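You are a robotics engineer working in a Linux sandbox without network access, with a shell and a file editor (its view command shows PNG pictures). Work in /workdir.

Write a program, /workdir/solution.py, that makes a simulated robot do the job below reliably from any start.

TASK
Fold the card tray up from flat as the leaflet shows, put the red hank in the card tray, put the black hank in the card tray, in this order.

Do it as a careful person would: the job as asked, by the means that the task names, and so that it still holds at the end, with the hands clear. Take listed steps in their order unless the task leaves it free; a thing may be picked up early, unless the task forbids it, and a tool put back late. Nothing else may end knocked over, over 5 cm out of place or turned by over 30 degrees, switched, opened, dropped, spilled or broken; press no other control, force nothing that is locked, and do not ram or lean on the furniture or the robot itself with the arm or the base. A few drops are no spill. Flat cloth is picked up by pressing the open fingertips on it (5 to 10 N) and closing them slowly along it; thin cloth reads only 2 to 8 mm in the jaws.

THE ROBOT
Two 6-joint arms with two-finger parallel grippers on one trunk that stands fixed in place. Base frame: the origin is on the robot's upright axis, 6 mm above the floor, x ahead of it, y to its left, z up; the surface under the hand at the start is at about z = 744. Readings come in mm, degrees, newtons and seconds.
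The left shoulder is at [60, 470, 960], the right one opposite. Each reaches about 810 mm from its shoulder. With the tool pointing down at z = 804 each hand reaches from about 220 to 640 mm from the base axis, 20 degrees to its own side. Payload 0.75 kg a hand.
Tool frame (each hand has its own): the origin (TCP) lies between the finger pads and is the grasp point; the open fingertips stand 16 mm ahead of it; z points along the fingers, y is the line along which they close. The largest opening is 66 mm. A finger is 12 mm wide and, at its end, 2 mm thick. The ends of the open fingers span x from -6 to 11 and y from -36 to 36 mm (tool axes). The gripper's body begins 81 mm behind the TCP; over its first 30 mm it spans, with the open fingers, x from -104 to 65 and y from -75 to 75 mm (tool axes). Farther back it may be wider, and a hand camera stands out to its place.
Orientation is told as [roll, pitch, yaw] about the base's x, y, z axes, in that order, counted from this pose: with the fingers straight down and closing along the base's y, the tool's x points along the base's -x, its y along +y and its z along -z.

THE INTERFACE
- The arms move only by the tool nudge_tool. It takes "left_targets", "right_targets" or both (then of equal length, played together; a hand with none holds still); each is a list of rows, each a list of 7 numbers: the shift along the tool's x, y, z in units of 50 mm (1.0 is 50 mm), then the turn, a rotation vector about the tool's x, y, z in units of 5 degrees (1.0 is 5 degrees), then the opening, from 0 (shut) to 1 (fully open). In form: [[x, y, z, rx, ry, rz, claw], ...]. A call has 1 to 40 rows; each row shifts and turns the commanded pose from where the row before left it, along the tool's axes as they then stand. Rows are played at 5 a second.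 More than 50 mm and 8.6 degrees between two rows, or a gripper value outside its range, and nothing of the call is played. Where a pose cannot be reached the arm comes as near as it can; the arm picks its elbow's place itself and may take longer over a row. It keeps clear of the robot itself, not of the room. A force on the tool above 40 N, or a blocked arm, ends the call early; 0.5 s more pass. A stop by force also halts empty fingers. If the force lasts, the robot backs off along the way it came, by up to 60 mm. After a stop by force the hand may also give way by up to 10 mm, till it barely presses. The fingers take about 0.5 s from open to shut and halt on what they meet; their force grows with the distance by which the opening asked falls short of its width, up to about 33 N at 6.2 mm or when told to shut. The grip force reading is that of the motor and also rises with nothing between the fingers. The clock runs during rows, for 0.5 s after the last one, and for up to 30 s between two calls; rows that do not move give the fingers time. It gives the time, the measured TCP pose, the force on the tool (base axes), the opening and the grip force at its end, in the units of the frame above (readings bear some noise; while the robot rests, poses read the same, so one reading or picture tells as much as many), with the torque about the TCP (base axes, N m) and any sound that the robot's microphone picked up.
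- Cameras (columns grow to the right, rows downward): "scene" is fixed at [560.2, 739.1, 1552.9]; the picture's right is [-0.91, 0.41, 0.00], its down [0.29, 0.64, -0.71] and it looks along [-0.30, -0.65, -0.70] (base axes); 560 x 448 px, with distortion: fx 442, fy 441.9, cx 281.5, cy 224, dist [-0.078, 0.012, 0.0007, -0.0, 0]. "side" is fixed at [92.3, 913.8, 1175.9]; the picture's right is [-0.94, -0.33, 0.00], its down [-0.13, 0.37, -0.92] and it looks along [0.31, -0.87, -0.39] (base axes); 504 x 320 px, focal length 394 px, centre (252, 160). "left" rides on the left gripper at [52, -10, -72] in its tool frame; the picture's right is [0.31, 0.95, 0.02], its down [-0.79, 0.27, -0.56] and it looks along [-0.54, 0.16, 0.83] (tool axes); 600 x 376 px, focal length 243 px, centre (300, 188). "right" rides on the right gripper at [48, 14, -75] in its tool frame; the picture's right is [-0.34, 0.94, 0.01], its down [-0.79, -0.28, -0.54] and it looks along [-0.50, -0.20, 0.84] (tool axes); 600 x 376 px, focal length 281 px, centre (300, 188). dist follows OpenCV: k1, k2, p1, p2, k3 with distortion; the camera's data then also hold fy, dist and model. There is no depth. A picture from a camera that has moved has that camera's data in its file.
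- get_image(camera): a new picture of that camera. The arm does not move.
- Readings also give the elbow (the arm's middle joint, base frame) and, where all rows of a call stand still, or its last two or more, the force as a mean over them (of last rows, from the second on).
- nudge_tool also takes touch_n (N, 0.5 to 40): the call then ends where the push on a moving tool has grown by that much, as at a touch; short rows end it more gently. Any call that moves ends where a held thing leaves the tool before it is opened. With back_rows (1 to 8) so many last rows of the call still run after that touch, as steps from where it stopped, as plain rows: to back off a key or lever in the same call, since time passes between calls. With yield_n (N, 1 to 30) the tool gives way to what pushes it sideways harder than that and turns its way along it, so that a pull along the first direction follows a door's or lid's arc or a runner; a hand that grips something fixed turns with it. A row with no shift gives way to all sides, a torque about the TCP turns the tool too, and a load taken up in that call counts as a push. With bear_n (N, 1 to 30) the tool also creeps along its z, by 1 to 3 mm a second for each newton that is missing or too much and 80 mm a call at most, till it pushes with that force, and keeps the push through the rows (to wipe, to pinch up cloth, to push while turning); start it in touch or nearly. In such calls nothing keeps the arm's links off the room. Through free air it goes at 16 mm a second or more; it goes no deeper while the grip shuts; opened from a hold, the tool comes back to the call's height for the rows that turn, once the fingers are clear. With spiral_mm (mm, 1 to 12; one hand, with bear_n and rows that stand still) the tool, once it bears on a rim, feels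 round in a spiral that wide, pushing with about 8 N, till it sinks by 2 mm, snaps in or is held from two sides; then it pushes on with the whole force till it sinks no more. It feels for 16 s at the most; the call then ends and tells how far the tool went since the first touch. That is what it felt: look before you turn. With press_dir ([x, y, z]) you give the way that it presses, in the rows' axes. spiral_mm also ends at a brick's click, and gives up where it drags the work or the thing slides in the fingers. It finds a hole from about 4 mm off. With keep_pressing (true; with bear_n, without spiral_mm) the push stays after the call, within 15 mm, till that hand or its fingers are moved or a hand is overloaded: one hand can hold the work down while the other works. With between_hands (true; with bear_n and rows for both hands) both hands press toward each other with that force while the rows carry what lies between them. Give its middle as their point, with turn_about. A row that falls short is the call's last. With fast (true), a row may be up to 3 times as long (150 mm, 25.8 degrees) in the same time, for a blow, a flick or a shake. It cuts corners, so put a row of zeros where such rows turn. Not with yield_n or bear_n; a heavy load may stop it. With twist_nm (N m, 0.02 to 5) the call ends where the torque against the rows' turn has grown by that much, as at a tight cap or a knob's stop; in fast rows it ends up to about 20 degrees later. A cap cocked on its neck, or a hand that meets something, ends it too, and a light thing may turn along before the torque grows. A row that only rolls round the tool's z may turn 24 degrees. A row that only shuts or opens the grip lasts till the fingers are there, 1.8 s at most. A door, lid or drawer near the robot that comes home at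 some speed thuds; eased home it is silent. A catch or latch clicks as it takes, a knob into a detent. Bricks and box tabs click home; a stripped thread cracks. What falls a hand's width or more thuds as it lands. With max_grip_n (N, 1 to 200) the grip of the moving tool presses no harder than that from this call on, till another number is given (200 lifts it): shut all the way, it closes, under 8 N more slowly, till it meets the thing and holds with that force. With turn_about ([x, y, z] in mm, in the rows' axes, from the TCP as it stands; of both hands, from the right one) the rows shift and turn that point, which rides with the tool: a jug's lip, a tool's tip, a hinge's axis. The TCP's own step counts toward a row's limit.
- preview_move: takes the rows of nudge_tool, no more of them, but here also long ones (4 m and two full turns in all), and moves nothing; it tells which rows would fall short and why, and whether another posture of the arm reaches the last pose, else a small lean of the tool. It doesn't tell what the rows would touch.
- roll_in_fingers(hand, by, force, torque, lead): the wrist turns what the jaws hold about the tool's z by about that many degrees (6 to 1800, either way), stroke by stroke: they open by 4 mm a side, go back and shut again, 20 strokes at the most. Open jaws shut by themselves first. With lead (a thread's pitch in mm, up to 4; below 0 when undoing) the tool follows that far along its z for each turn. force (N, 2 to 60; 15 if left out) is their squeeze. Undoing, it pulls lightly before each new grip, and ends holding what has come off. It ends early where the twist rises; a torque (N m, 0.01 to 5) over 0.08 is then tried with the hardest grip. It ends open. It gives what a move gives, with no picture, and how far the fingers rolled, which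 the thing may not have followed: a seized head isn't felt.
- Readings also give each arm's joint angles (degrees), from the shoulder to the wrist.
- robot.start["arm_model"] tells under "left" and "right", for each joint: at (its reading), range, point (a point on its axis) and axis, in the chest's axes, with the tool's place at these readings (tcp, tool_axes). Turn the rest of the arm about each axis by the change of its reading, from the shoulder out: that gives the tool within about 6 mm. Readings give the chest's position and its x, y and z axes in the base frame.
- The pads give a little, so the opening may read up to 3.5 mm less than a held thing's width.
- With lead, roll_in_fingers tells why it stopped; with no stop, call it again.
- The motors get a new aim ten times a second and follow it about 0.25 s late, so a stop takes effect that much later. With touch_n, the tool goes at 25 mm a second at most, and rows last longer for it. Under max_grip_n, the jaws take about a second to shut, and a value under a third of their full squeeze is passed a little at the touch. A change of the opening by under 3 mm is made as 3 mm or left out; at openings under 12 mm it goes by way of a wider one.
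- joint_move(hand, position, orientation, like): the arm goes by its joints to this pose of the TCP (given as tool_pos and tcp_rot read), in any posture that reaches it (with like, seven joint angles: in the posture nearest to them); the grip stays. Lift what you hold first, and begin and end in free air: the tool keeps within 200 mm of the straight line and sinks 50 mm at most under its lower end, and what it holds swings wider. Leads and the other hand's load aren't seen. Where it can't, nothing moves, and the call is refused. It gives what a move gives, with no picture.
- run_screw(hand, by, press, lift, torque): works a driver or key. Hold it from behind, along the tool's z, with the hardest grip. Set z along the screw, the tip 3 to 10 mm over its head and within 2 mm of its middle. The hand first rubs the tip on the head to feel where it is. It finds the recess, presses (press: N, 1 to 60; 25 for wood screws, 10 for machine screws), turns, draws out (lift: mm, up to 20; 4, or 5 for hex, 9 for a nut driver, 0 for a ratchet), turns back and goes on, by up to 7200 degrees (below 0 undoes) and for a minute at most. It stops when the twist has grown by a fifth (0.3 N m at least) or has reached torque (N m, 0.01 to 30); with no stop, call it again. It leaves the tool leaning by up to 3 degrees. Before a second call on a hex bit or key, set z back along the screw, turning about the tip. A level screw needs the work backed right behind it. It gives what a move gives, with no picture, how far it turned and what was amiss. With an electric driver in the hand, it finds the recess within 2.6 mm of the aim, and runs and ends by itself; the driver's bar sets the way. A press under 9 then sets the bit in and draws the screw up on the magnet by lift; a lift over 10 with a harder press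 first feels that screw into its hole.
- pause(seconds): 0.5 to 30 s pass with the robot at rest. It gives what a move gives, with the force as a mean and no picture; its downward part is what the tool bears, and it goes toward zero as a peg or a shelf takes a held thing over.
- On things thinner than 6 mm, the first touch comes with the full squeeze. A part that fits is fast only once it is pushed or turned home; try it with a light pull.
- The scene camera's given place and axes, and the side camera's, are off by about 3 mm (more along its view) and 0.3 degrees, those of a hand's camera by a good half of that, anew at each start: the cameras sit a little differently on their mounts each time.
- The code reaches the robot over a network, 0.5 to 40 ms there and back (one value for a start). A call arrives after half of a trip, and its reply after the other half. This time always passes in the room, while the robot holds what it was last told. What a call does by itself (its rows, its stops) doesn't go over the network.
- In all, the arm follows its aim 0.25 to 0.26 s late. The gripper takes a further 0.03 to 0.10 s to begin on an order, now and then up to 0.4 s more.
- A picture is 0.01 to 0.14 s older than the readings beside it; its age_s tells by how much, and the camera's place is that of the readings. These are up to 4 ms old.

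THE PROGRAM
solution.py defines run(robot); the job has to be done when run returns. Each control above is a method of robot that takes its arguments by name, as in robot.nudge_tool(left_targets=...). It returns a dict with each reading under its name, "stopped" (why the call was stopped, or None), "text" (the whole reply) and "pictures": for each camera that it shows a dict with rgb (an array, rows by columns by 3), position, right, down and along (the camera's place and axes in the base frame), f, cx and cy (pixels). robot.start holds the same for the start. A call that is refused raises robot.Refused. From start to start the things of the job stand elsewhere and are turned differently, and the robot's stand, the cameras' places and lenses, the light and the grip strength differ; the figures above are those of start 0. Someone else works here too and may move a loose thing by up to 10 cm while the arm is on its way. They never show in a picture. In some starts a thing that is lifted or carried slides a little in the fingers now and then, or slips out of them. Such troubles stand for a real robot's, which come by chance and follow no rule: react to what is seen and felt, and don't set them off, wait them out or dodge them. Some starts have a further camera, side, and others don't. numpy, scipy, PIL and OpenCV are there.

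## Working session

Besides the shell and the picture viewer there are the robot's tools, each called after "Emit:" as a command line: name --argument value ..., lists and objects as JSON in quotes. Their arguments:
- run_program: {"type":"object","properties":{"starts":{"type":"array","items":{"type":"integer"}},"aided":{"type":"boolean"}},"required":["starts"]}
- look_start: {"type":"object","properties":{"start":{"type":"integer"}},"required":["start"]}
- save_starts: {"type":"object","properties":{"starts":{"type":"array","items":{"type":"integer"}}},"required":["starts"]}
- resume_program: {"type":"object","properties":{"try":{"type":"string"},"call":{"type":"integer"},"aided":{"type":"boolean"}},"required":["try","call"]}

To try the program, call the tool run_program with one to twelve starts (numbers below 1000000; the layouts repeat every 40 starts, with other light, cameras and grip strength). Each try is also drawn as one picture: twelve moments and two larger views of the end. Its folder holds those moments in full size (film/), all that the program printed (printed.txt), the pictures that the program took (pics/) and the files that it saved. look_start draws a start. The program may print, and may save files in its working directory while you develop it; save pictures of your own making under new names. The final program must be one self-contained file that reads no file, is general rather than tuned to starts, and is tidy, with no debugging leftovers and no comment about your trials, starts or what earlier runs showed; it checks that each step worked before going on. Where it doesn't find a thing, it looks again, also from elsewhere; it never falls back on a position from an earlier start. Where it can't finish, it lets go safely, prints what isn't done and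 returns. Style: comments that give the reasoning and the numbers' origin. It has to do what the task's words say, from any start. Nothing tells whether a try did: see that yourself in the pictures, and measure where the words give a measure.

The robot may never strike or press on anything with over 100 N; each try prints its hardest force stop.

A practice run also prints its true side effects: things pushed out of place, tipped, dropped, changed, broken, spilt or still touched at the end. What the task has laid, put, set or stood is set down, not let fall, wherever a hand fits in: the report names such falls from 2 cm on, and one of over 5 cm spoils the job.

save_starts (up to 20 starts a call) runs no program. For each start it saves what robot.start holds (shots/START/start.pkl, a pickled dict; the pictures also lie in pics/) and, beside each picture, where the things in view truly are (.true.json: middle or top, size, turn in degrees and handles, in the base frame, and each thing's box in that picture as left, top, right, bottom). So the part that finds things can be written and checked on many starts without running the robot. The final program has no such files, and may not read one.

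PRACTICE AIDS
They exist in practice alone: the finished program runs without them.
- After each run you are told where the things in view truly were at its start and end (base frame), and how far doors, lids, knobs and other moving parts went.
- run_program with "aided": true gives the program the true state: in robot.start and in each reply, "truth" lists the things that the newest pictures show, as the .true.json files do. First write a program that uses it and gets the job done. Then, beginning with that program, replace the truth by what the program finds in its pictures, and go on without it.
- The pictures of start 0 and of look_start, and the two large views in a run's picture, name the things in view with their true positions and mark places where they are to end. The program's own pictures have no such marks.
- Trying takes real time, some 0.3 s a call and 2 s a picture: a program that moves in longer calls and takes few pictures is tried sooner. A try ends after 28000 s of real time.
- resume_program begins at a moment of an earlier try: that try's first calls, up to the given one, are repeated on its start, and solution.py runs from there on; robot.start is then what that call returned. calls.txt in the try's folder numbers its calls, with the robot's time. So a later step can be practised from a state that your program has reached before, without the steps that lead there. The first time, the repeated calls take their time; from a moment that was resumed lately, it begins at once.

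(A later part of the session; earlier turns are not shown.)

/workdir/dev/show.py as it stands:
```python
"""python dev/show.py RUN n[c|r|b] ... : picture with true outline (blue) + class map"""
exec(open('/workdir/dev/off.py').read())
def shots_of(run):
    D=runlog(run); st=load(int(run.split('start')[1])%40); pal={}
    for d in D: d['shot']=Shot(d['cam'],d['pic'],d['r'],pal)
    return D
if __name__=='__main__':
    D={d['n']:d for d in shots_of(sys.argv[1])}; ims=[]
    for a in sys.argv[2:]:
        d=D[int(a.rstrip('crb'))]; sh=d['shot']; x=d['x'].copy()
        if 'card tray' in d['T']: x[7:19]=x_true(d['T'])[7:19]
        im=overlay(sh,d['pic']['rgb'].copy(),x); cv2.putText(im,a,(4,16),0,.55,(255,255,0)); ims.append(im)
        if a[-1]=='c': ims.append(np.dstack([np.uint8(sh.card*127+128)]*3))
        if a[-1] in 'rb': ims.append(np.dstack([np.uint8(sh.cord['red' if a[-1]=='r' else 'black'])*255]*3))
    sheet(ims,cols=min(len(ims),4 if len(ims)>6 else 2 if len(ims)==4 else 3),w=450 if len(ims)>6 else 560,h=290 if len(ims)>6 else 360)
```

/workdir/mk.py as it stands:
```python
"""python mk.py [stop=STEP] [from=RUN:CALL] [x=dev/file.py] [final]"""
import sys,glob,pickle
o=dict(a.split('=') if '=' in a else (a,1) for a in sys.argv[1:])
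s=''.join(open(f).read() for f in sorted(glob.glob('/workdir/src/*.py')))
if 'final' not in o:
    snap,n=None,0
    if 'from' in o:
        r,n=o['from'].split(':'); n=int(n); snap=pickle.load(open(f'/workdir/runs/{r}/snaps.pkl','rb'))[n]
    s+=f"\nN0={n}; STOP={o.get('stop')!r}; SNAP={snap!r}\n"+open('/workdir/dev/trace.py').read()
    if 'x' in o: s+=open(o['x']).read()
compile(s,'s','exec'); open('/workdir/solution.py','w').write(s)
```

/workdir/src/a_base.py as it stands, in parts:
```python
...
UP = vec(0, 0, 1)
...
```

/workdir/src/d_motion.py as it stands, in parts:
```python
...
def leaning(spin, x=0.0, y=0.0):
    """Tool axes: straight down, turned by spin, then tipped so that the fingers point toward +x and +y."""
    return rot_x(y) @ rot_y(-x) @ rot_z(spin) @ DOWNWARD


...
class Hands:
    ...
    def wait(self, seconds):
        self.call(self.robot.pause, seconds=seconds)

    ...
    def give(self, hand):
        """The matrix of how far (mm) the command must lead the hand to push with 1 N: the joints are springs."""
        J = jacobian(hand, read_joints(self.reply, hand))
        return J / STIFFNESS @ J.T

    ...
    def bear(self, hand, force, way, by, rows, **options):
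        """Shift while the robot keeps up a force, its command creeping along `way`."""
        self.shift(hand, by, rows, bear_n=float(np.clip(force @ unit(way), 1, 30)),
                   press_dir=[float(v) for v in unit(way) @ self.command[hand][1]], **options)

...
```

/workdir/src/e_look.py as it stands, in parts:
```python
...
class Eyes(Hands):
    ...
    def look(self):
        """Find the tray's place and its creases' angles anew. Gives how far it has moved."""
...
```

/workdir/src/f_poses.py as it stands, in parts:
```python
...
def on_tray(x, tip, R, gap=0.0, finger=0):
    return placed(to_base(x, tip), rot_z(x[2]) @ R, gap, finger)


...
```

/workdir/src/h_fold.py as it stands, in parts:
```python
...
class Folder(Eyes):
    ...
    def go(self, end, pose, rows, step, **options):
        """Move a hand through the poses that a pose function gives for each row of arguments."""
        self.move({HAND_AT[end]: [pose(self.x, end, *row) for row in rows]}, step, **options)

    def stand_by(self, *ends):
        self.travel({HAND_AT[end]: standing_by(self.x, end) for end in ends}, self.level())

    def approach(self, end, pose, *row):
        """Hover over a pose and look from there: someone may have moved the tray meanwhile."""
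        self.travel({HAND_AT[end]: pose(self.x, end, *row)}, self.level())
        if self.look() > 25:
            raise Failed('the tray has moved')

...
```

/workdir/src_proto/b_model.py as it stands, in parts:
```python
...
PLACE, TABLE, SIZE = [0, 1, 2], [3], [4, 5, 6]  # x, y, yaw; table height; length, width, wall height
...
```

```bash
cd /workdir && python dev/show.py 049_start0 418r 468b 450b; cat > dev/x15.py <<'E'
def experiment(w):
    L,W,H=w.x[SIZE]; w.stand_by(-1)
    top=lambda x,end,z:on_tray(x,(0,end*(L/2-5),z),leaning(-end*90,0,-end*5))
    w.approach(1,top,H+12); w.go(1,top,[(H+12,)],10); w.go(1,top,[(H+5,)],3)
    for F in (5,10,16):
        w.bear('left',-F*UP,w.give('left')@-UP,0*UP,8)
    w.stand_by(1); w.look(); w.wait(5); w.look()
E
python mk.py from=048_start0:388 x=dev/x15.py
```

```text
(no output)
```

View /workdir/tmp/s.png

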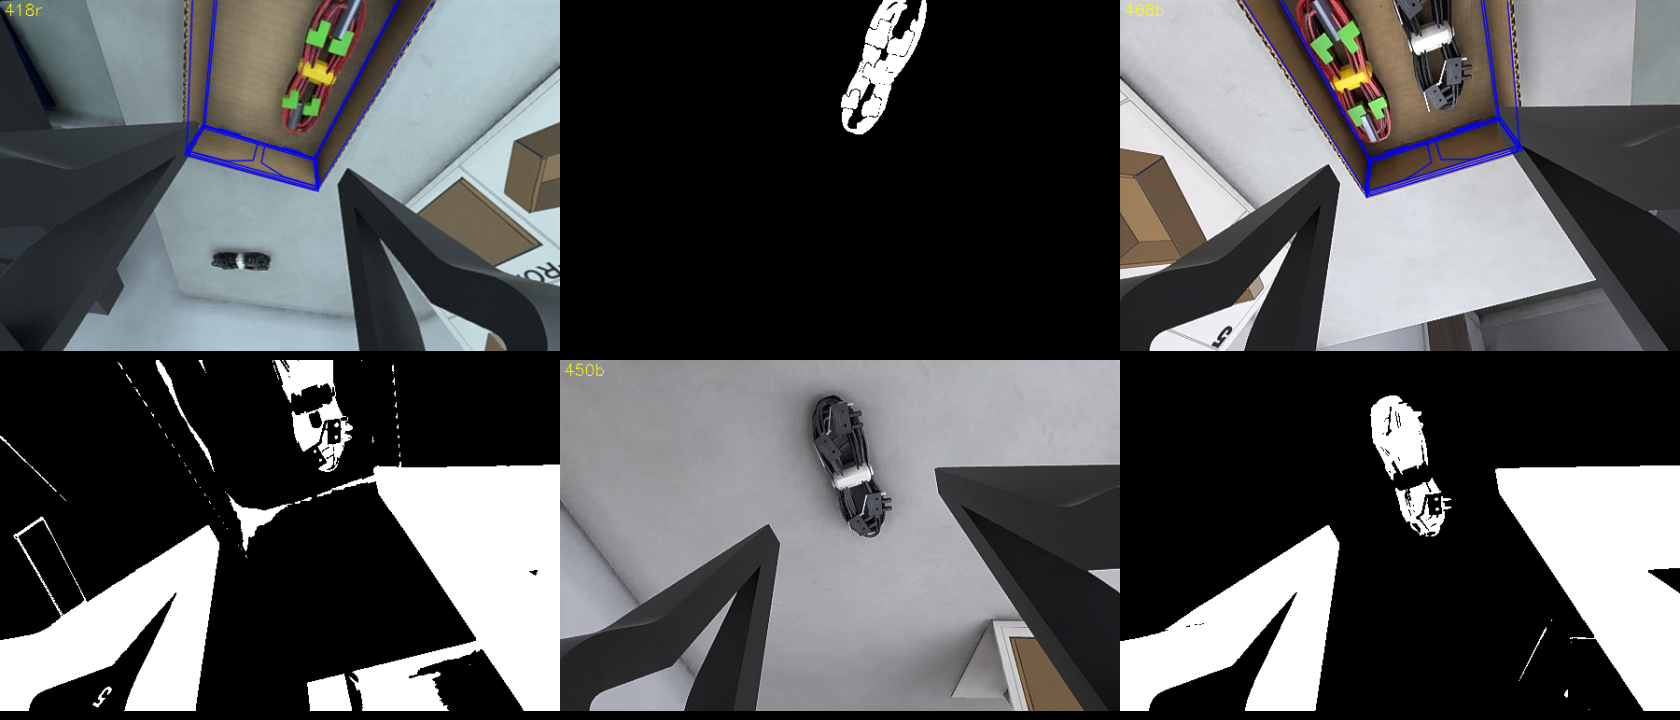

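Emit:
resume_program --try "048_start0" --call 388 --aided true

```text
start 0: the program ran to its end; ended at 721 s after 23 calls; force stops 0; side effects: none; picture: runs/050_start0/film.png
truly, at the start (base frame, mm): card tray middle [456.0, -8.0, 746.0], turned -98.0 degrees; red hank middle [319.0, 414.0, 756.0], turned -129.0 degrees; card tray inside top [460.0, -9.0, 747.0], turned -98.0 degrees; black hank middle [429.0, -391.0, 756.0], turned -161.0 degrees; card tray left front ear middle [376.0, 134.0, 746.0], turned to 0.0 degrees (shut 90.0, open 0.0); card tray left inner wall middle [482.0, 181.0, 746.0], turned to 0.0 degrees (shut 90.0, open 0.0); card tray left wall top middle [478.0, 151.0, 746.0], turned to 0.0 degrees (shut 90.0, open 0.0); card tray left outer wall middle [473.0, 120.0, 746.0], turned to 0.0 degrees (shut 90.0, open 0.0); card tray front wall middle [357.0, 5.0, 746.0], turned to 0.0 degrees (shut 90.0, open 0.0); card tray right front ear middle [340.0, -124.0, 746.0], turned to 0.0 degrees (shut 90.0, open 0.0); card tray left back ear middle [571.0, 108.0, 746.0], turned to 0.0 degrees (shut 90.0, open 0.0); card tray right outer wall middle [438.0, -137.0, 746.0], turned to 0.0 degrees (shut 90.0, open 0.0); card tray right wall top middle [434.0, -168.0, 746.0], turned to 0.0 degrees (shut 90.0, open 0.0); card tray right inner wall middle [430.0, -198.0, 746.0], turned to 0.0 degrees (shut 90.0, open 0.0); card tray back wall middle [555.0, -22.0, 746.0], turned to 0.0 degrees (shut 90.0, open 0.0); card tray right back ear middle [536.0, -151.0, 746.0], turned to 0.0 degrees (shut 90.0, open 0.0)
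truly, at the end (base frame, mm): card tray middle [407.0, -5.0, 746.0], turned -91.0 degrees; red hank middle [319.0, 414.0, 756.0], turned -129.0 degrees; card tray inside top [411.0, -5.0, 747.0], turned -91.0 degrees; black hank middle [429.0, -391.0, 756.0], turned -161.0 degrees; card tray right wall top middle [405.0, -103.0, 802.0], turned to 79.9 degrees (shut 90.0, open 0.0); card tray left wall top middle [409.0, 94.0, 802.0], turned to 83.7 degrees (shut 90.0, open 0.0); card tray right outer wall middle [405.0, -106.0, 774.0], turned to 89.6 degrees (shut 90.0, open 0.0); card tray left outer wall middle [409.0, 97.0, 774.0], turned to 89.5 degrees (shut 90.0, open 0.0); card tray right inner wall middle [405.0, -99.0, 775.0], turned to 99.2 degrees (shut 90.0, open 0.0); card tray left inner wall middle [409.0, 90.0, 775.0], turned to 95.5 degrees (shut 90.0, open 0.0); card tray right back ear middle [445.0, -104.0, 773.0], turned to 89.6 degrees (shut 90.0, open 0.0); card tray left back ear middle [449.0, 93.0, 773.0], turned to 89.6 degrees (shut 90.0, open 0.0); card tray front wall middle [335.0, -3.0, 774.0], turned to 89.4 degrees (shut 90.0, open 0.0); card tray back wall middle [479.0, -6.0, 774.0], turned to 89.4 degrees (shut 90.0, open 0.0); leaflet middle [734.0, -10.0, 877.0], turned -93.0 degrees
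truly, parts that move: card tray left front ear turns from 90 (shut) to 0 (open) degrees: 0 at the start, 0 to 0 on the way, 0 at the end; card tray left inner wall turns from 90 (shut) to 0 (open) degrees: 0 at the start, 0 to 98.5 on the way, 95.5 at the end; card tray left wall top turns from 90 (shut) to 0 (open) degrees: 0 at the start, 0 to 83.7 on the way, 83.7 at the end; card tray left outer wall turns from 90 (shut) to 0 (open) degrees: 0 at the start, 0 to 90.4 on the way, 89.5 at the end; card tray front wall turns from 90 (shut) to 0 (open) degrees: 0 at the start, 0 to 89.4 on the way, 89.4 at the end; card tray right front ear turns from 90 (shut) to 0 (open) degrees: 0 at the start, 0 to 89.6 on the way, 89.6 at the end; card tray left back ear turns from 90 (shut) to 0 (open) degrees: 0 at the start, 0 to 90 on the way, 89.6 at the end; card tray right outer wall turns from 90 (shut) to 0 (open) degrees: 0 at the start, 0 to 89.6 on the way, 89.6 at the end
```

```bash
cd /workdir; cut -c1-170 runs/050*/out.txt
```

```text
 389 r shift [-32 -44 3] f[-3 -4 1] g0.0 F89 B89 rf90 rb90 Lo90 Lt81 Li98 Ro90 Rt80 Ri99 |407,-4 y-1
look 395 [0.99] [406 -4 -1] F89 B89 lf86 lb86 rf88 rb84 Lo89 Lt88 Li88 Ro92 Rt88 Ri88  TRUE F89 B89 lb90 rf90 rb90 Lo90 Lt81 Li98 Ro90 Rt80 Ri99 |407,-5 y-1
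 396 l <lamb[68] e[1 0 -1] [1 97 67] f[-0 0 0] g0.0 
 397 l <lamb[61] e[1 1 0] [1 98 61] f[2 -1 1] g0.0 
 398 l bear [-0 99 59] f[-3 2 2] g0.0 
 399 l bear [-0 97 59] f[-2 0 12] g0.0 Lt84 Li96
 400 l bear [-0 97 59] f[-0 -1 17] g0.0 
 401 l shift [-3 95 61] f[-2 4 0] g0.0 
look 406 [0.98] [406 -4 -1] F89 B89 lf86 lb85 rf88 rb85 Lo89 Lt88 Li88 Ro92 Rt88 Ri88  TRUE F89 B89 lb90 rf90 rb90 Lo90 Lt84 Li96 Ro90 Rt80 Ri99 |407,-5 y-1
look 411 [0.98] [406 -4 -1] F88 B89 lf86 lb85 rf88 rb85 Lo89 Lt88 Li88 Ro92 Rt88 Ri88  TRUE F89 B89 lb90 rf90 rb90 Lo90 Lt84 Li96 Ro90 Rt80 Ri99 |407,-5 y-1
END call 411 t=721 real=28 F89 B89 lb90 rf90 rb90 Lo90 Lt84 Li96 Ro90 Rt80 Ri99 |407,-5 y-1
```

```bash
cd /workdir && ls && wc src/*.py && cat src/a_base.py src/b_model.py
```

```text
dev
ed.py
mk.py
mk.sh
o.sh
pics
runs
shots
solution.py
src
src_proto
start0
tmp
view.py
  114   522  3723 src/a_base.py
   76   620  3710 src/b_model.py
  250  1988 14251 src/c_vision.py
  198  1207  9601 src/d_motion.py
  103   695  5574 src/e_look.py
  120   938  5534 src/f_poses.py
   96   664  4546 src/g_plan.py
  255  1697 13528 src/h_fold.py
  144   817  7281 src/i_pack.py
 1356  9148 67748 total
import re
from collections import Counter
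from contextlib import suppress

import cv2
import numpy as np
from scipy.ndimage import map_coordinates
from scipy.spatial.transform import Rotation


class Failed(Exception):
    """A step could not be done."""


# ---------------------------------------------------------------- geometry (mm, degrees)

def vec(*a):
    return np.array(a, float)


def unit(v):
    return v / np.maximum(np.linalg.norm(v, axis=-1, keepdims=True), 1e-9)


def sin(a):
    return np.sin(np.radians(a))


def cos(a):
    return np.cos(np.radians(a))


def rot_x(a):
    c, s = cos(a), sin(a)
    return np.array([[1, 0, 0], [0, c, -s], [0, s, c]])


def rot_y(a):
    c, s = cos(a), sin(a)
    return np.array([[c, 0, s], [0, 1, 0], [-s, 0, c]])


def rot_z(a):
    c, s = cos(a), sin(a)
    return np.array([[c, -s, 0], [s, c, 0], [0, 0, 1]])


def rot(turn):
    return cv2.Rodrigues(np.radians(turn))[0]


def turn_of(R):
    return Rotation.from_matrix(R).as_rotvec(degrees=True)


UP = vec(0, 0, 1)
DOWNWARD = np.diag([-1.0, 1, -1])  # the tool's axes at roll = pitch = yaw = 0


# ---------------------------------------------------------------- the arms

SIDE = {'left': 1, 'right': -1}
HAND_AT = {1: 'left', -1: 'right'}
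# Link lengths as robot.start["arm_model"] gives them; the upper arm is cranked.
UPPER_ARM, FOREARM, HAND = vec(59.55, 0, 300), 300.0, 199.74
FLANGE = np.array([[0, 0, 1.0], [0, 1, 0], [-1, 0, 0]])
JOINT_MIN, JOINT_MAX = vec(-175, -104, 2, -175, -105, -175), vec(175, 70, 178, 175, 126, 175)
PLATFORM_FRONT, PLATFORM_TOP = 175, 833  # the plate that carries the arms


def shoulder(hand):
    return vec(60, 470 * SIDE[hand], 960)


def forward(hand, q):
    """The tool's place and axes at joint angles q. The left arm's rolls count mirrored."""
    m = -SIDE[hand]
    upper = rot_z(m * q[0]) @ rot_y(q[1])
    fore = upper @ rot_y(q[2] - 90)
    last = fore @ rot_x(m * q[3]) @ rot_y(q[4]) @ rot_x(m * q[5])
    return shoulder(hand) + upper @ UPPER_ARM + fore[:, 0] * FOREARM + last[:, 0] * HAND, last @ FLANGE


def inverse(hand, p, R):
    """The joint angles, elbow up, for a tool pose or a stack of them, and how many mm of reach are to spare."""
    m = -SIDE[hand]
    d = p - R[..., 2] * HAND - shoulder(hand)
    span, upper = np.linalg.norm(d, axis=-1), np.linalg.norm(UPPER_ARM)
    yaw, rise = np.degrees([np.arctan2(d[..., 1], d[..., 0]), np.arcsin(d[..., 2] / span)])
    at_shoulder, at_wrist = (np.degrees(np.arccos(np.clip((a * a + span ** 2 - b * b) / (2 * a * span), -1, 1)))
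                             for a, b in ((upper, FOREARM), (FOREARM, upper)))
    lift = 90 - rise - at_shoulder - np.degrees(np.arctan2(UPPER_ARM[0], UPPER_ARM[2]))
    pitch = at_wrist - rise
    M = Rotation.from_euler('ZY', np.stack([yaw, pitch], -1), degrees=True).inv().as_matrix() @ R @ FLANGE.T
    roll, bend, spin = np.degrees([np.arctan2(M[..., 1, 0], -M[..., 2, 0]), np.arccos(np.clip(M[..., 0, 0], -1, 1)),
                                   np.arctan2(M[..., 0, 1], M[..., 0, 2])])
    return np.stack([m * yaw, lift, pitch - lift + 90, m * roll, bend, m * spin], -1), upper + FOREARM - span


def to_spare(hand, p, R):
    """How far a pose is from the arm's limits, in mm; a degree of a joint's range counts as 2 mm."""
    q, reach = inverse(hand, p, R)
    return np.minimum(reach, 2 * np.minimum(q - JOINT_MIN, JOINT_MAX - q).min(-1))


def read_pose(reply, hand):
    R = Rotation.from_euler('xyz', reply[hand + '_tcp_rot'], degrees=True).as_matrix()
    return np.array(reply[hand + '_tool_pos'], float), R @ DOWNWARD


def read_joints(reply, hand):
    return np.delete(np.array(reply[hand + '_joint angles'], float), 2)  # the third is always 0


# ---------------------------------------------------------------- the model of tray, cameras and arms
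# All that is estimated lies in one vector x. Tray axes: X across the tray, away from the robot, Y along
# it to the left, Z up, from the table under the middle of its floor. `side` is -1 for the long wall
# next to the robot and 1 for the far one; `end` is 1 for the left end and -1 for the right one.

SIGNS = (-1, 1)
PLACE, TABLE, SIZE = [0, 1, 2], [3], [4, 5, 6]  # x, y, yaw; table height; length, width, wall height
WALL = {-1: 7, 1: 8}  # crease angles, 0 when flat
EAR = {(-1, -1): 9, (-1, 1): 10, (1, -1): 11, (1, 1): 12}
OUTER, TOP, INNER = {-1: 13, 1: 16}, {-1: 14, 1: 17}, {-1: 15, 1: 18}
FLOOR = 6  # panels go by the index of their crease; the floor has none
MOUNT = {name: list(range(19 + 6 * i, 25 + 6 * i)) for i, name in enumerate(('scene', 'side', 'left', 'right'))}
ZERO = {'left': list(range(43, 49)), 'right': list(range(49, 55))}  # true joint angles less their readings
UNKNOWNS = 55

CARD = 3.0  # thickness
PLY = 3.4  # outer wall, ear and inner wall come to lie this far apart


def blank(x):
    """Each panel of the flat blank as (index, parent, point on its crease, the crease's axis, outline).

    The cut's proportions are measured on rectified close views of the blank. Outlines run anticlockwise.
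    """
    length, width, height = x[SIZE]
    l, w = length / 2, width / 2
    root, tip = l - PLY, l - PLY + 0.47 * width
    top, hem = l + height, l + 2 * height + PLY

    def strip(y0, y1, w0, w1):
        return [(-w0, y0), (w0, y0), (w1, y1), (-w1, y1)]

    def mirrored(outline, side, end):
        return (np.array(outline) * (side, end))[::side * end]

    panels = [(FLOOR, None, None, None, np.array(strip(-l, l, w, w)))]
    for side in SIGNS:
        outline = [(w, -root), (w + height, -root), (w + height, root), (w, root)]
        panels.append((WALL[side], FLOOR, (side * w, 0), (0, -side), mirrored(outline, side, 1)))
        for end in SIGNS:
            outline = [(w + 2.5, root), (w + height - 2, root), (w + height - 4, tip - 26),
                       (w + height - 17, tip), (w + 7.5, tip), (w + 3.5, tip - 4)]
            panels.append((EAR[side, end], WALL[side], (0, end * root), (end, 0), mirrored(outline, side, end)))
    for end in SIGNS:
        for index, parent, outline in ((OUTER[end], FLOOR, strip(l, top, w + 1.5, w + 1.5)),
                                       (TOP[end], OUTER[end], strip(top, top + 2 * PLY, w - 2.5, w - 2.5)),
                                       (INNER[end], TOP[end], strip(top + 2 * PLY, hem, w - 2.5, w - 3.5))):
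            panels.append((index, parent, (0, end * outline[0][1]), (end, 0), mirrored(outline, 1, end)))
        for side in SIGNS:
            tab = np.array(strip(hem, hem + CARD, 0.093 * width, 0.085 * width)) + (0.275 * width, 0)
            panels.append((('tab', side, end), INNER[end], None, None, mirrored(tab, side, end)))
    return panels


def folded(x):
    """The panels in the base frame: index -> (corners of the mid-plane, normal of the side that began on top)."""
    frames = {FLOOR: (rot_z(x[2]), vec(x[0], x[1], x[3] + CARD / 2))}
    out = {}
    for index, parent, point, axis, outline in blank(x):
        R, t = frames[parent or FLOOR]
        if axis:
            fold = rot_x(axis[0] * x[index]) if axis[0] else rot_y(axis[1] * x[index])
            point = vec(*point, 0)
            R, t = frames[index] = R @ fold, t + R @ (point - fold @ point)
        out[index] = outline @ R[:, :2].T + t, R[:, 2]
    return out


def to_base(x, *p):
    return rot_z(x[2]) @ np.ravel(p) + x[[0, 1, 3]]


def to_tray(x, p):
    return (p - x[[0, 1, 3]]) @ rot_z(x[2])
```

```bash
cd /workdir && cat src/c_vision.py src/d_motion.py
```

```text
# ---------------------------------------------------------------- pictures

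class Shot:
    """One picture, sorted into card (1), grey table (-1) and anything else (0), and into the hanks' colours."""

    def __init__(self, name, picture, reply, palettes):
        self.name = name
        self.position = np.array(picture['position'], float)
        self.axes = np.array([picture[k] for k in ('right', 'down', 'along')], float).T
        self.focal = vec(picture['f'], picture.get('fy', picture['f']))
        self.centre = vec(picture['cx'], picture['cy']) - 0.5
        self.dist = picture.get('dist')
        self.joints = read_joints(reply, name) if name in SIDE else None
        self.tool = read_pose(reply, name) if name in SIDE else None
        rgb = cv2.GaussianBlur(np.asarray(picture['rgb'], np.float32), (0, 0), 0.7)
        self.size = np.array(rgb.shape[1::-1])
        self.light = rgb.mean(2) / np.percentile(rgb.mean(2), 90)
        # Ratios of colours do not change with shade. A camera's cast is taken from all its pictures: the table
        # and the card are the two commonest values of red over blue that lie 0.25 to 0.55 (as a log) apart.
        r, g, b = np.log(rgb + 6).transpose(2, 0, 1)
        warm, green, lit = r - b, g - (r + b) / 2, self.light > 0.5
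        counts = palettes[name] = palettes.get(name, 0) + np.histogram(warm[lit], 150, (-0.4, 1.1))[0]
        counts = np.convolve(counts, np.hanning(7), 'same')
        apart = np.arange(150) - np.arange(150)[:, None]
        pairs = np.outer(counts, counts) * ((apart > 22) & (apart < 58))
        grey, brown = np.array(np.unravel_index(pairs.argmax(), pairs.shape)) / 100 - 0.395
        self.warm = (warm - grey) / (brown - grey)
        self.green = green - np.median(green[lit & (abs(self.warm) < 0.3)] if (lit & (abs(self.warm) < 0.3)).any() else 0)
        kind = np.clip(2 * self.warm - 1, -1, 1)
        # The robot is under 0.3 of the table's brightness. Card in shade is as dark, but keeps its colour.
        sure = np.clip((self.light - np.where(kind > 0, 0.15, 0.33)) / 0.08, 0, 1)
        self.card = (kind * sure * (abs(self.green - 0.04) < 0.2) * (self.warm < 2.2)).astype(np.float32)
        # Red over green is 0.16 on card and over 0.6 on the red hank, which is also flecked with green and yellow.
        vivid = ((warm - grey) / 2 - self.green > 0.45) | (self.green > 0.27)
        dull = cv2.blur(np.float32(vivid), (15, 15)) < 0.1
        self.cord = {'red': vivid, 'black': (self.light < 0.42) & dull & (self.card < 0.5)}

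    def camera(self, x):
        """Where the camera truly was, by the mount's and the joints' errors in x."""
        mount = x[MOUNT[self.name]]
        position, axes = self.position + self.axes @ mount[:3], self.axes @ rot(mount[3:])
        if self.joints is None:
            return position, axes
        (p0, R0), (p1, R1) = forward(self.name, self.joints), forward(self.name, self.joints + x[ZERO[self.name]])
        return p1 + R1 @ R0.T @ (position - p0), R1 @ R0.T @ axes

    def project(self, camera, points):
        d = (points - camera[0]) @ camera[1]
        uv = d[..., :2] / np.maximum(d[..., 2:], 1)
        if self.dist is not None:
            k1, k2, p1, p2, k3 = self.dist
            u, v = uv[..., 0], uv[..., 1]
            r2 = np.minimum(u * u + v * v, 1.5)
            k = 1 + r2 * (k1 + r2 * (k2 + r2 * k3))
            uv = np.stack([u * k + 2 * p1 * u * v + p2 * (r2 + 2 * u * u),
                           v * k + 2 * p2 * u * v + p1 * (r2 + 2 * v * v)], -1)
        return self.centre + self.focal * uv

    def shape(self, camera, panels):
        """The picture that the panels would make: 1 on card, -1 beside it."""
        mask = np.zeros(self.size[::-1] * 2, np.uint8)
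        for corners, normal in panels.values():
            solid = np.r_[corners + normal * CARD / 2, corners - normal * CARD / 2]
            depth = (solid - camera[0]) @ camera[1][:, 2] - 10
            front, back = depth > 0, depth <= 0
            if front.any():  # what lies behind the lens is cut off
                share = (depth[front, None] / (depth[front, None] - depth[back]))[..., None]
                cut = solid[front, None] + share * (solid[back] - solid[front, None])
                uv = self.project(camera, np.r_[solid[front], cut.reshape(-1, 3)])
                hull = cv2.convexHull(np.round((uv * 2 + 0.5) * 4).astype(np.int32))
                cv2.fillConvexPoly(mask, hull, 200, shift=2)
        return cv2.resize(mask, None, fx=0.5, fy=0.5, interpolation=cv2.INTER_AREA) / 100.0 - 1


def sample(image, uv):
    return map_coordinates(image, [uv[..., 1], uv[..., 0]], order=1)


def corner_table(panels):
    """All corners in one array, with their panels' normals."""
    return (np.concatenate([c for c, _ in panels.values()]),
            np.concatenate([np.broadcast_to(n, c.shape) for c, n in panels.values()]))


def match_outline(shot, x, reach):
    """Seek the model's outline in a picture, up to `reach` pixels across it.

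    Gives a function of (x, corner table) for the misses in pixels, and how many points were plainly wrong,
    with card on both sides or table on both sides.
    """
    camera, panels = shot.camera(x), folded(x)
    corners, normals = corner_table(panels)
    sizes = np.cumsum([0] + [len(c) for c, _ in panels.values()])
    following = np.concatenate([np.roll(np.arange(a, b), -1) for a, b in zip(sizes, sizes[1:])])
    counts = (np.linalg.norm(corners[following] - corners, axis=1) / 6).astype(int)
    first = np.repeat(np.arange(len(corners)), counts)
    share = np.concatenate([(np.arange(n) + 0.5) / max(n, 1) for n in counts])[:, None]
    first, share = np.r_[first, first], np.r_[share, share]  # either side of an edge may face the table
    second = following[first]
    points, along = corners[first] + share * (corners[second] - corners[first]), corners[second] - corners[first]
    uv = shot.project(camera, points)
    across = unit(shot.project(camera, points + unit(along)) - uv)[:, ::-1] * (1, -1)
    across[len(across) // 2:] *= -1
    face = np.sign(((shot.project(camera, points + normals[first]) - uv) * across).sum(1))[:, None] * CARD / 2
    uv = shot.project(camera, points + face * normals[first])
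    shape = shot.shape(camera, panels)
    keep = ((sample(shape, uv + 1.5 * across) < -0.8) & (sample(shape, uv + 4 * across) < -0.8)
            & ((points - camera[0]) @ camera[1][:, 2] > 20) & (sample(shape, uv - across) > 0))
    first, second, share, face, uv, across = (a[keep] for a in (first, second, share, face, uv, across))

    half = int(np.clip(reach / 2, 5, 14))  # the window on each side, in half pixels
    steps = np.arange(-2 * reach - half, 2 * reach + half + 1) / 2
    line = sample(shot.card, uv[:, None] + steps[:, None] * across[:, None])
    windows = np.lib.stride_tricks.sliding_window_view(line, 2 * half + 1, axis=1)
    inside, outside = windows[..., :half].mean(2), -windows[..., half + 1:].mean(2)
    score, steps, rows = inside + outside, steps[half:-half], np.arange(len(uv))
    best = np.clip((score - 0.3 * abs(steps) / reach).argmax(1), 1, len(steps) - 2) if len(uv) else rows
    before, at, after = (score[rows, best + k] for k in (-1, 0, 1))
    shift = steps[best] + np.clip((before - after) / np.minimum(before - 2 * at + after, -1e-6), -2, 2) / 4
    found = (inside[rows, best] > 0.3) & (outside[rows, best] > 0.3) & (abs(shift) < reach - 0.4)
    wrong = int((~found & (inside[:, 2 * reach] * outside[:, 2 * reach] < -0.4)).sum())
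    first, second, share, face, across = (a[found] for a in (first, second, share, face, across))
    goal = (uv[found] * across).sum(1) + shift[found]

    def misses(x, table):
        corners, normals = table
        points = corners[first] + share * (corners[second] - corners[first]) + face * normals[first]
        return (shot.project(shot.camera(x), points) * across).sum(1) - goal

    return misses, wrong


def match_fingers(shot, x, reach):
    """The same for the open fingertips, which tie a hand's camera to its tool."""
    # The three edges that bound a fingertip as its camera sees it (tool axes), from many pictures.
    edges = np.array([[(8.1, 35.9, 16), (12.15, 44.5, -4)], [(-1.55, 33.2, 16), (8.1, 33.2, 16)],
                      [(-1.55, 33.2, 16), (-8.7, 35.2, -4)]])
    edges = np.r_[edges, edges * (1, -1, 1)].repeat(6, 0)
    along = edges[:, 1] - edges[:, 0]
    points = edges[:, 0] + np.tile(np.linspace(0.2, 0.8, 6), 6)[:, None] * along
    p, R = shot.tool

    def seen(x, points):
        mount = x[MOUNT[shot.name]]
        return shot.project((shot.position + shot.axes @ mount[:3], shot.axes @ rot(mount[3:])), points @ R.T + p)

    uv = seen(x, points)
    across = unit(seen(x, points + unit(along)) - uv)[:, ::-1] * (1, -1)
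    middle = vec(5, 0, 0) + np.sign(points) * (0, 38, 0)
    across *= np.sign(((uv - seen(x, middle)) * across).sum(1))[:, None]
    steps = np.arange(-4 * reach - 4, 4 * reach + 5) / 4
    line = sample(shot.light, uv[:, None] + steps[:, None] * across[:, None])
    rise = (line[:, 8:] - line[:, :-8]) * (line[:, :-8] < 0.5)
    found = rise.max(1) > 0.15
    goal = (uv * across).sum(1) + steps[4:-4][rise.argmax(1)]
    return (lambda x, table: 3 * ((seen(x, points) * across).sum(1) - goal)[found]), 0


def refine(x, prior, spread, matchers, reaches):
    """Fit the unknowns that have a spread to the pictures, seeking ever nearer.

    Gives x, and the share of the outline in view that was found where x puts it.
    """
    x, free = x.copy(), np.flatnonzero(spread)
    nudges = np.eye(UNKNOWNS)[free] * 0.01
    for reach in reaches:
        matches = [match(shot, x, reach) for match, shot in matchers]
        scale = max(0.7, reach / 5)

        def misses(y, index=None):
            table = corner_table(folded(y))
            return [m(y, table) if index is None or index < MOUNT['scene'][0]
                    or index in MOUNT[shot.name] + ZERO.get(shot.name, []) else None
                    for (m, _), (_, shot) in zip(matches, matchers)]

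        parts = misses(x)
        miss = np.concatenate(parts)
        J = np.array([np.concatenate([0 * a if b is None else (b - a) / 0.01 for a, b in zip(parts, misses(x + d, i))])
                      for i, d in zip(free, nudges)]).T
        step, stiff = np.zeros(len(free)), np.diag(spread[free] ** -2.0)
        for _ in range(6):  # points along one edge err together, so each counts for a ninth
            weight = 1 / (scale ** 2 + (miss + J @ step) ** 2) / 9
            step = np.linalg.solve(J.T @ (J * weight[:, None]) + stiff,
                                   stiff @ (prior - x)[free] - J.T @ (weight * miss))
        x[free] += step
    return x, len(miss) / (len(miss) + sum(wrong for _, wrong in matches) + 5)


MAP_CORNER, MAP_END = vec(100, -700), vec(780, 700)  # the part of the table that is searched


def from_above(shot, x, image, z, cell):
    """A picture's values laid on the level z, with the base's x down the rows and its y along them."""
    grid = np.stack(np.meshgrid(*(np.arange(a, b, cell) for a, b in zip(MAP_CORNER, MAP_END)), [z], indexing='ij'), -1)
    camera = shot.camera(x)
    return (sample(image, shot.project(camera, grid)) * ((grid - camera[0]) @ camera[1][:, 2] > 20))[..., 0]


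def find_tray(shots, x, turns, scales=(1,)):
    """The tray's rough place: the shape that it would show each camera is tried everywhere on the table."""
    cell, half, best = 5, 72, (-np.inf, x)
    views = [cv2.copyMakeBorder(from_above(shot, x, shot.card, x[3], cell).astype(np.float32), *[half] * 4,
                                cv2.BORDER_CONSTANT) for shot in shots]
    for scale in scales:
        for turn in turns:
            y, fit = x.copy(), 0
            y[2], y[SIZE] = x[2] + turn, x[SIZE] * scale
            for shot, view in zip(shots, views):
                eye, cut = shot.camera(x)[0], np.zeros((2 * half + 1,) * 2, np.uint8)
                for corners, _ in folded(y).values():
                    shadow = (eye + (corners - eye) * (eye[2] - x[3]) / (eye[2] - corners[:, 2:]))[:, :2] - x[:2]
                    cv2.fillConvexPoly(cut, np.round(shadow[:, ::-1] / cell + half).astype(np.int32), 1)
                kernel = (2.0 * cut - cv2.dilate(cut, np.ones((9, 9)))).astype(np.float32)
                fit = fit + cv2.matchTemplate(view, kernel, cv2.TM_CCORR) / abs(kernel).sum()
            if fit.max() > best[0]:
                y[:2] = MAP_CORNER + np.array(np.unravel_index(fit.argmax(), fit.shape)) * cell
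                best = fit.max(), y
    return best[1]


def agreement(shots, x):
    panels = folded(x)
    return sum((shot.card * shot.shape(shot.camera(x), panels)).sum() for shot in shots)


def find_hank(shot, x, colour):
    """The middle and the heading of a hank that a picture shows whole, or None."""
    cell, level = 2, x[3] + 12  # half a hank's height
    mask = from_above(shot, x, shot.cord[colour].astype(np.float32), level, cell) > 0.5
    unseen = cv2.dilate(np.uint8(from_above(shot, x, np.ones_like(shot.card), level, cell) < 0.5), np.ones((5, 5)))
    labels = cv2.connectedComponents(np.uint8(mask) | unseen)[1]
    mask &= np.bincount(labels.ravel())[labels] * cell ** 2 < 11000  # the robot, and what the frame cuts off
    # Closing bridges the band round the hank's waist.
    blobs = cv2.morphologyEx(np.uint8(mask), cv2.MORPH_CLOSE, cv2.getStructuringElement(cv2.MORPH_ELLIPSE, (19, 19)))
    count, labels = cv2.connectedComponents(blobs)
    best = 1, None
    for label in range(1, count):
        blob = labels == label
        if blob.sum() * cell ** 2 < 2000 or mask[blob].mean() < 0.6:
            continue
        points = MAP_CORNER + np.argwhere(blob) * cell
        variances, axes = np.linalg.eigh(np.cov(points.T))
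        width, length = 3.8 * np.sqrt(variances)  # between a rectangle's 3.5 and an ellipse's 4
        odd = np.hypot((length - 132) / 45, (width - 52) / 30)
        waist = abs((points - points.mean(0)) @ axes[:, 1]) < 10
        if odd < best[0] and (colour == 'red' or mask[blob][waist].mean() < 0.8):  # the black one's band is pale
            best = odd, (points.mean(0), np.degrees(np.arctan2(axes[1, 1], axes[0, 1])))
    return best[1]


# ---------------------------------------------------------------- moving the hands

FULL_GAP = 66.0
# In free air a joint stops this far short of its command (friction), and lies this far off it (weight).
SLACK, SAG = vec(0.1, 0.75, 0.5, 0.08, 0.3, 0.27), vec(0, 0.35, -0.1, 0, 0.1, 0)
STIFFNESS = vec(43, 265, 227, 50, 70, 10) * 1000  # N mm a radian, from how far pushes deflect the joints
MOST_LEAD = vec(5, 1, 1, 2, 2, 2)  # about 8 N at the fingers


def jacobian(hand, q):
    return np.array([forward(hand, q + d)[0] - forward(hand, q - d)[0] for d in np.eye(6)]).T / np.radians(2)


def fingertip(finger=0, gap=0.0):
    """The end of the finger on the tool's +y (1) or -y (-1) side, or the point between them, in tool axes."""
    return vec(3.3, finger * gap / 2, 16)


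def leaning(spin, x=0.0, y=0.0):
    """Tool axes: straight down, turned by spin, then tipped so that the fingers point toward +x and +y."""
    return rot_x(y) @ rot_y(-x) @ rot_z(spin) @ DOWNWARD


def placed(tip, R, gap, finger=0):
    """The hand's pose (TCP, axes, opening) that puts a fingertip at a place."""
    return tip - R @ fingertip(finger, gap), R, gap


def shifted(pose, by):
    return pose[0] + by, pose[1], pose[2]


def joints_for(hand, pose):
    q, reach = inverse(hand, *pose[:2])
    if reach < 1:
        raise Failed(f'a place is out of the {hand} arm\'s reach')
    return q


def lifted(pose, level):
    """The pose raised, if need be, till both fingertips are above a level."""
    p, R, gap = pose
    return shifted(pose, max(0, level - min((p + R @ fingertip(finger, gap))[2] for finger in SIGNS)) * UP)


class Hands:
    """Moves the hands to true poses, making up for the joints' zero errors and friction."""

    def __init__(self, robot):
        self.robot, self.reply = robot, robot.start
        self.x = np.zeros(UNKNOWNS)
        self.command = {h: read_pose(self.reply, h) for h in SIDE}
        self.gap = {h: float(np.clip(self.reply[h + '_finger_gap'], 0, FULL_GAP)) for h in SIDE}
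        self.heading = {h: np.zeros(6) for h in SIDE}  # the way that each joint last turned
        self.lead = {h: np.zeros(6) for h in SIDE}  # how far a load held each joint back in the last move
        self.clicks = 0

    def pose(self, hand):
        (p, R), q = read_pose(self.reply, hand), read_joints(self.reply, hand)
        (p0, R0), (p1, R1) = forward(hand, q), forward(hand, q + self.x[ZERO[hand]])
        return p + p1 - p0, R1 @ R0.T @ R, self.gap[hand]

    def tip(self, hand, finger=0):
        p, R, gap = self.pose(hand)
        return p + R @ fingertip(finger, gap)

    def force(self, hand):
        return np.array(self.reply[hand + '_wrist_force'], float)

    def opening(self, hand):
        return self.reply[hand + '_finger_gap']

    def carries(self, hand):
        return self.gap[hand] == 0 and self.opening(hand) > 25

    def call(self, control, **arguments):
        self.reply = control(**arguments)
        self.clicks += sum(sounds.count('click') for sounds in re.findall('heard:.*', self.reply['text']))

    def wait(self, seconds):
        self.call(self.robot.pause, seconds=seconds)

    def rest(self, hand):
        """The command under which the hand would stay where it is, pressing on nothing."""
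        q = read_joints(self.reply, hand)
        p, R = forward(hand, q + SLACK * self.heading[hand] - SAG)
        # Stops and pressing calls shift the robot's command unseen, but seldom turn it.
        if np.linalg.norm(turn_of(R.T @ self.command[hand][1])) < 2.5:
            R = self.command[hand][1]
        return read_pose(self.reply, hand)[0] + p - forward(hand, q)[0], R

    def send(self, commands, **options):
        """Play lists of commanded poses, one row each. Gives the rows played and why they ended early, or None."""
        count = len(next(iter(commands.values())))
        for start in range(0, count, 40):
            rows = {}
            for hand, poses in commands.items():
                chain = [self.command[hand]] + poses[start:start + 40]
                rows[hand + '_targets'] = [
                    [float(v) for v in (*(b[0] - a[0]) @ a[1] / 50, *turn_of(a[1].T @ b[1]) / 5,
                                        np.clip(b[2] / FULL_GAP, 0, 1))] for a, b in zip(chain, chain[1:])]
            self.call(self.robot.nudge_tool, **rows, **options)
            stopped = self.reply['stopped']
            row = re.search(r'row (\d+)', stopped or '')
            played = min(count, start + (int(row.group(1)) if row else 40))
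            for hand, poses in commands.items():
                self.command[hand] = read_pose(self.reply, hand) if stopped else poses[played - 1][:2]
                self.gap[hand] = poses[played - 1][2]
            if stopped and re.search('passed its limit|blocked', stopped):
                raise Failed(stopped)
            if any(float(mm) > 8 for mm in re.findall(r'short by ([\d.]+) mm', self.reply['text'])):
                raise Failed('an arm fell short')
            if stopped:
                break
        return played, stopped

    def move(self, paths, step=20.0, firm=False, carrying=False, **options):
        """Move hands through their lists of poses, by `step` mm a row at most.

        A firm move expects the load that held the last move back, and leads it by as much.
        """
        chains = {hand: [self.pose(hand)] for hand in paths}
        for goals in zip(*paths.values()):
            legs = [(chain, chain[-1], goal, turn_of(chain[-1][1].T @ goal[1]))
                    for chain, goal in zip(chains.values(), goals)]
            rows = 1 + int(max(max(np.linalg.norm(b[0] - a[0]) / step, np.linalg.norm(turn) / 5)
                               for _, a, b, turn in legs))
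            for chain, a, b, turn in legs:
                chain += [(a[0] + t * (b[0] - a[0]), a[1] @ rot(t * turn), a[2] + t * (b[2] - a[2]))
                          for t in np.arange(1, rows + 1) / rows]
        commands, headings, aims = {}, {}, {}
        for hand, chain in chains.items():
            joints = [inverse(hand, *chain[0][:2])[0]] + [joints_for(hand, pose) for pose in chain[1:]]
            if not firm:
                self.command[hand], self.lead[hand] = self.rest(hand), np.zeros(6)
            commands[hand], headings[hand] = [], [self.heading[hand]]
            for before, q, (_, _, gap) in zip(joints, joints[1:], chain[1:]):
                headings[hand].append(np.clip(headings[hand][-1] + (q - before) / 0.1, -1, 1))
                aims[hand] = q - self.x[ZERO[hand]] + self.lead[hand]
                commands[hand].append((*forward(hand, aims[hand] + SLACK * headings[hand][-1] - SAG), gap))
        played, stopped = self.send(commands, **options)
        for hand in paths:
            self.heading[hand] = headings[hand][played]
            self.lead[hand] = np.clip(aims[hand] - read_joints(self.reply, hand), -MOST_LEAD, MOST_LEAD) * (not stopped)
        if stopped and 'held thing' in stopped:
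            if carrying:
                raise Failed('it slipped out of the fingers')
            # The robot also stops when card that merely lay between the fingers leaves them.
            self.move({hand: chain[played + 1:] or chain[-1:] for hand, chain in chains.items()}, step, **options)

    def give(self, hand):
        """The matrix of how far (mm) the command must lead the hand to push with 1 N: the joints are springs."""
        J = jacobian(hand, read_joints(self.reply, hand))
        return J / STIFFNESS @ J.T

    def shift(self, hand, by, rows, **options):
        """Shift the command, keeping whatever push it has built up."""
        p, R = self.command[hand]
        self.send({hand: [(p + by * (k + 1) / rows, R, self.gap[hand]) for k in range(rows)]}, **options)

    def open(self, hand, gap):
        """Only the fingers move, with their full force."""
        self.gap[hand] = min(gap, FULL_GAP)
        self.shift(hand, 0 * UP, 3, max_grip_n=200)

    def bear(self, hand, force, way, by, rows, **options):
        """Shift while the robot keeps up a force, its command creeping along `way`."""
        self.shift(hand, by, rows, bear_n=float(np.clip(force @ unit(way), 1, 30)),
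                   press_dir=[float(v) for v in unit(way) @ self.command[hand][1]], **options)

    def across(self, hand):
        """The way that the waist moves the hand. The arm is softest, and its force reading truest, that way."""
        return unit(np.cross(UP, self.tip(hand) - shoulder(hand)))

    def sideways(self, hand, force):
        """The shift that brings the waist's share of the push to that of `force`."""
        way = self.across(hand)
        return self.give(hand) @ way * ((force + self.force(hand)) @ way)

    def ease(self, hand):
        """Take the push out of a hand's command."""
        for _ in range(3):
            if np.linalg.norm(self.force(hand)) > 6:
                self.shift(hand, self.give(hand) @ self.force(hand) * 0.8, 5)

    def travel(self, goals, level, **options):
        """Straight up to a level, then to above the goals, with each joint turning evenly."""
        paths = {}
        for hand, goal in goals.items():
            if np.linalg.norm(self.force(hand)) > 9:
                self.ease(hand)
            start = lifted(self.pose(hand), level)
            q0, q1 = joints_for(hand, start), joints_for(hand, lifted(goal, level))
            paths[hand] = [start] + [lifted((*forward(hand, q0 + t * (q1 - q0)), goal[2]), level)
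                                     for t in np.linspace(0.2, 1, 5)]
        self.move(paths, 30, **options)
```

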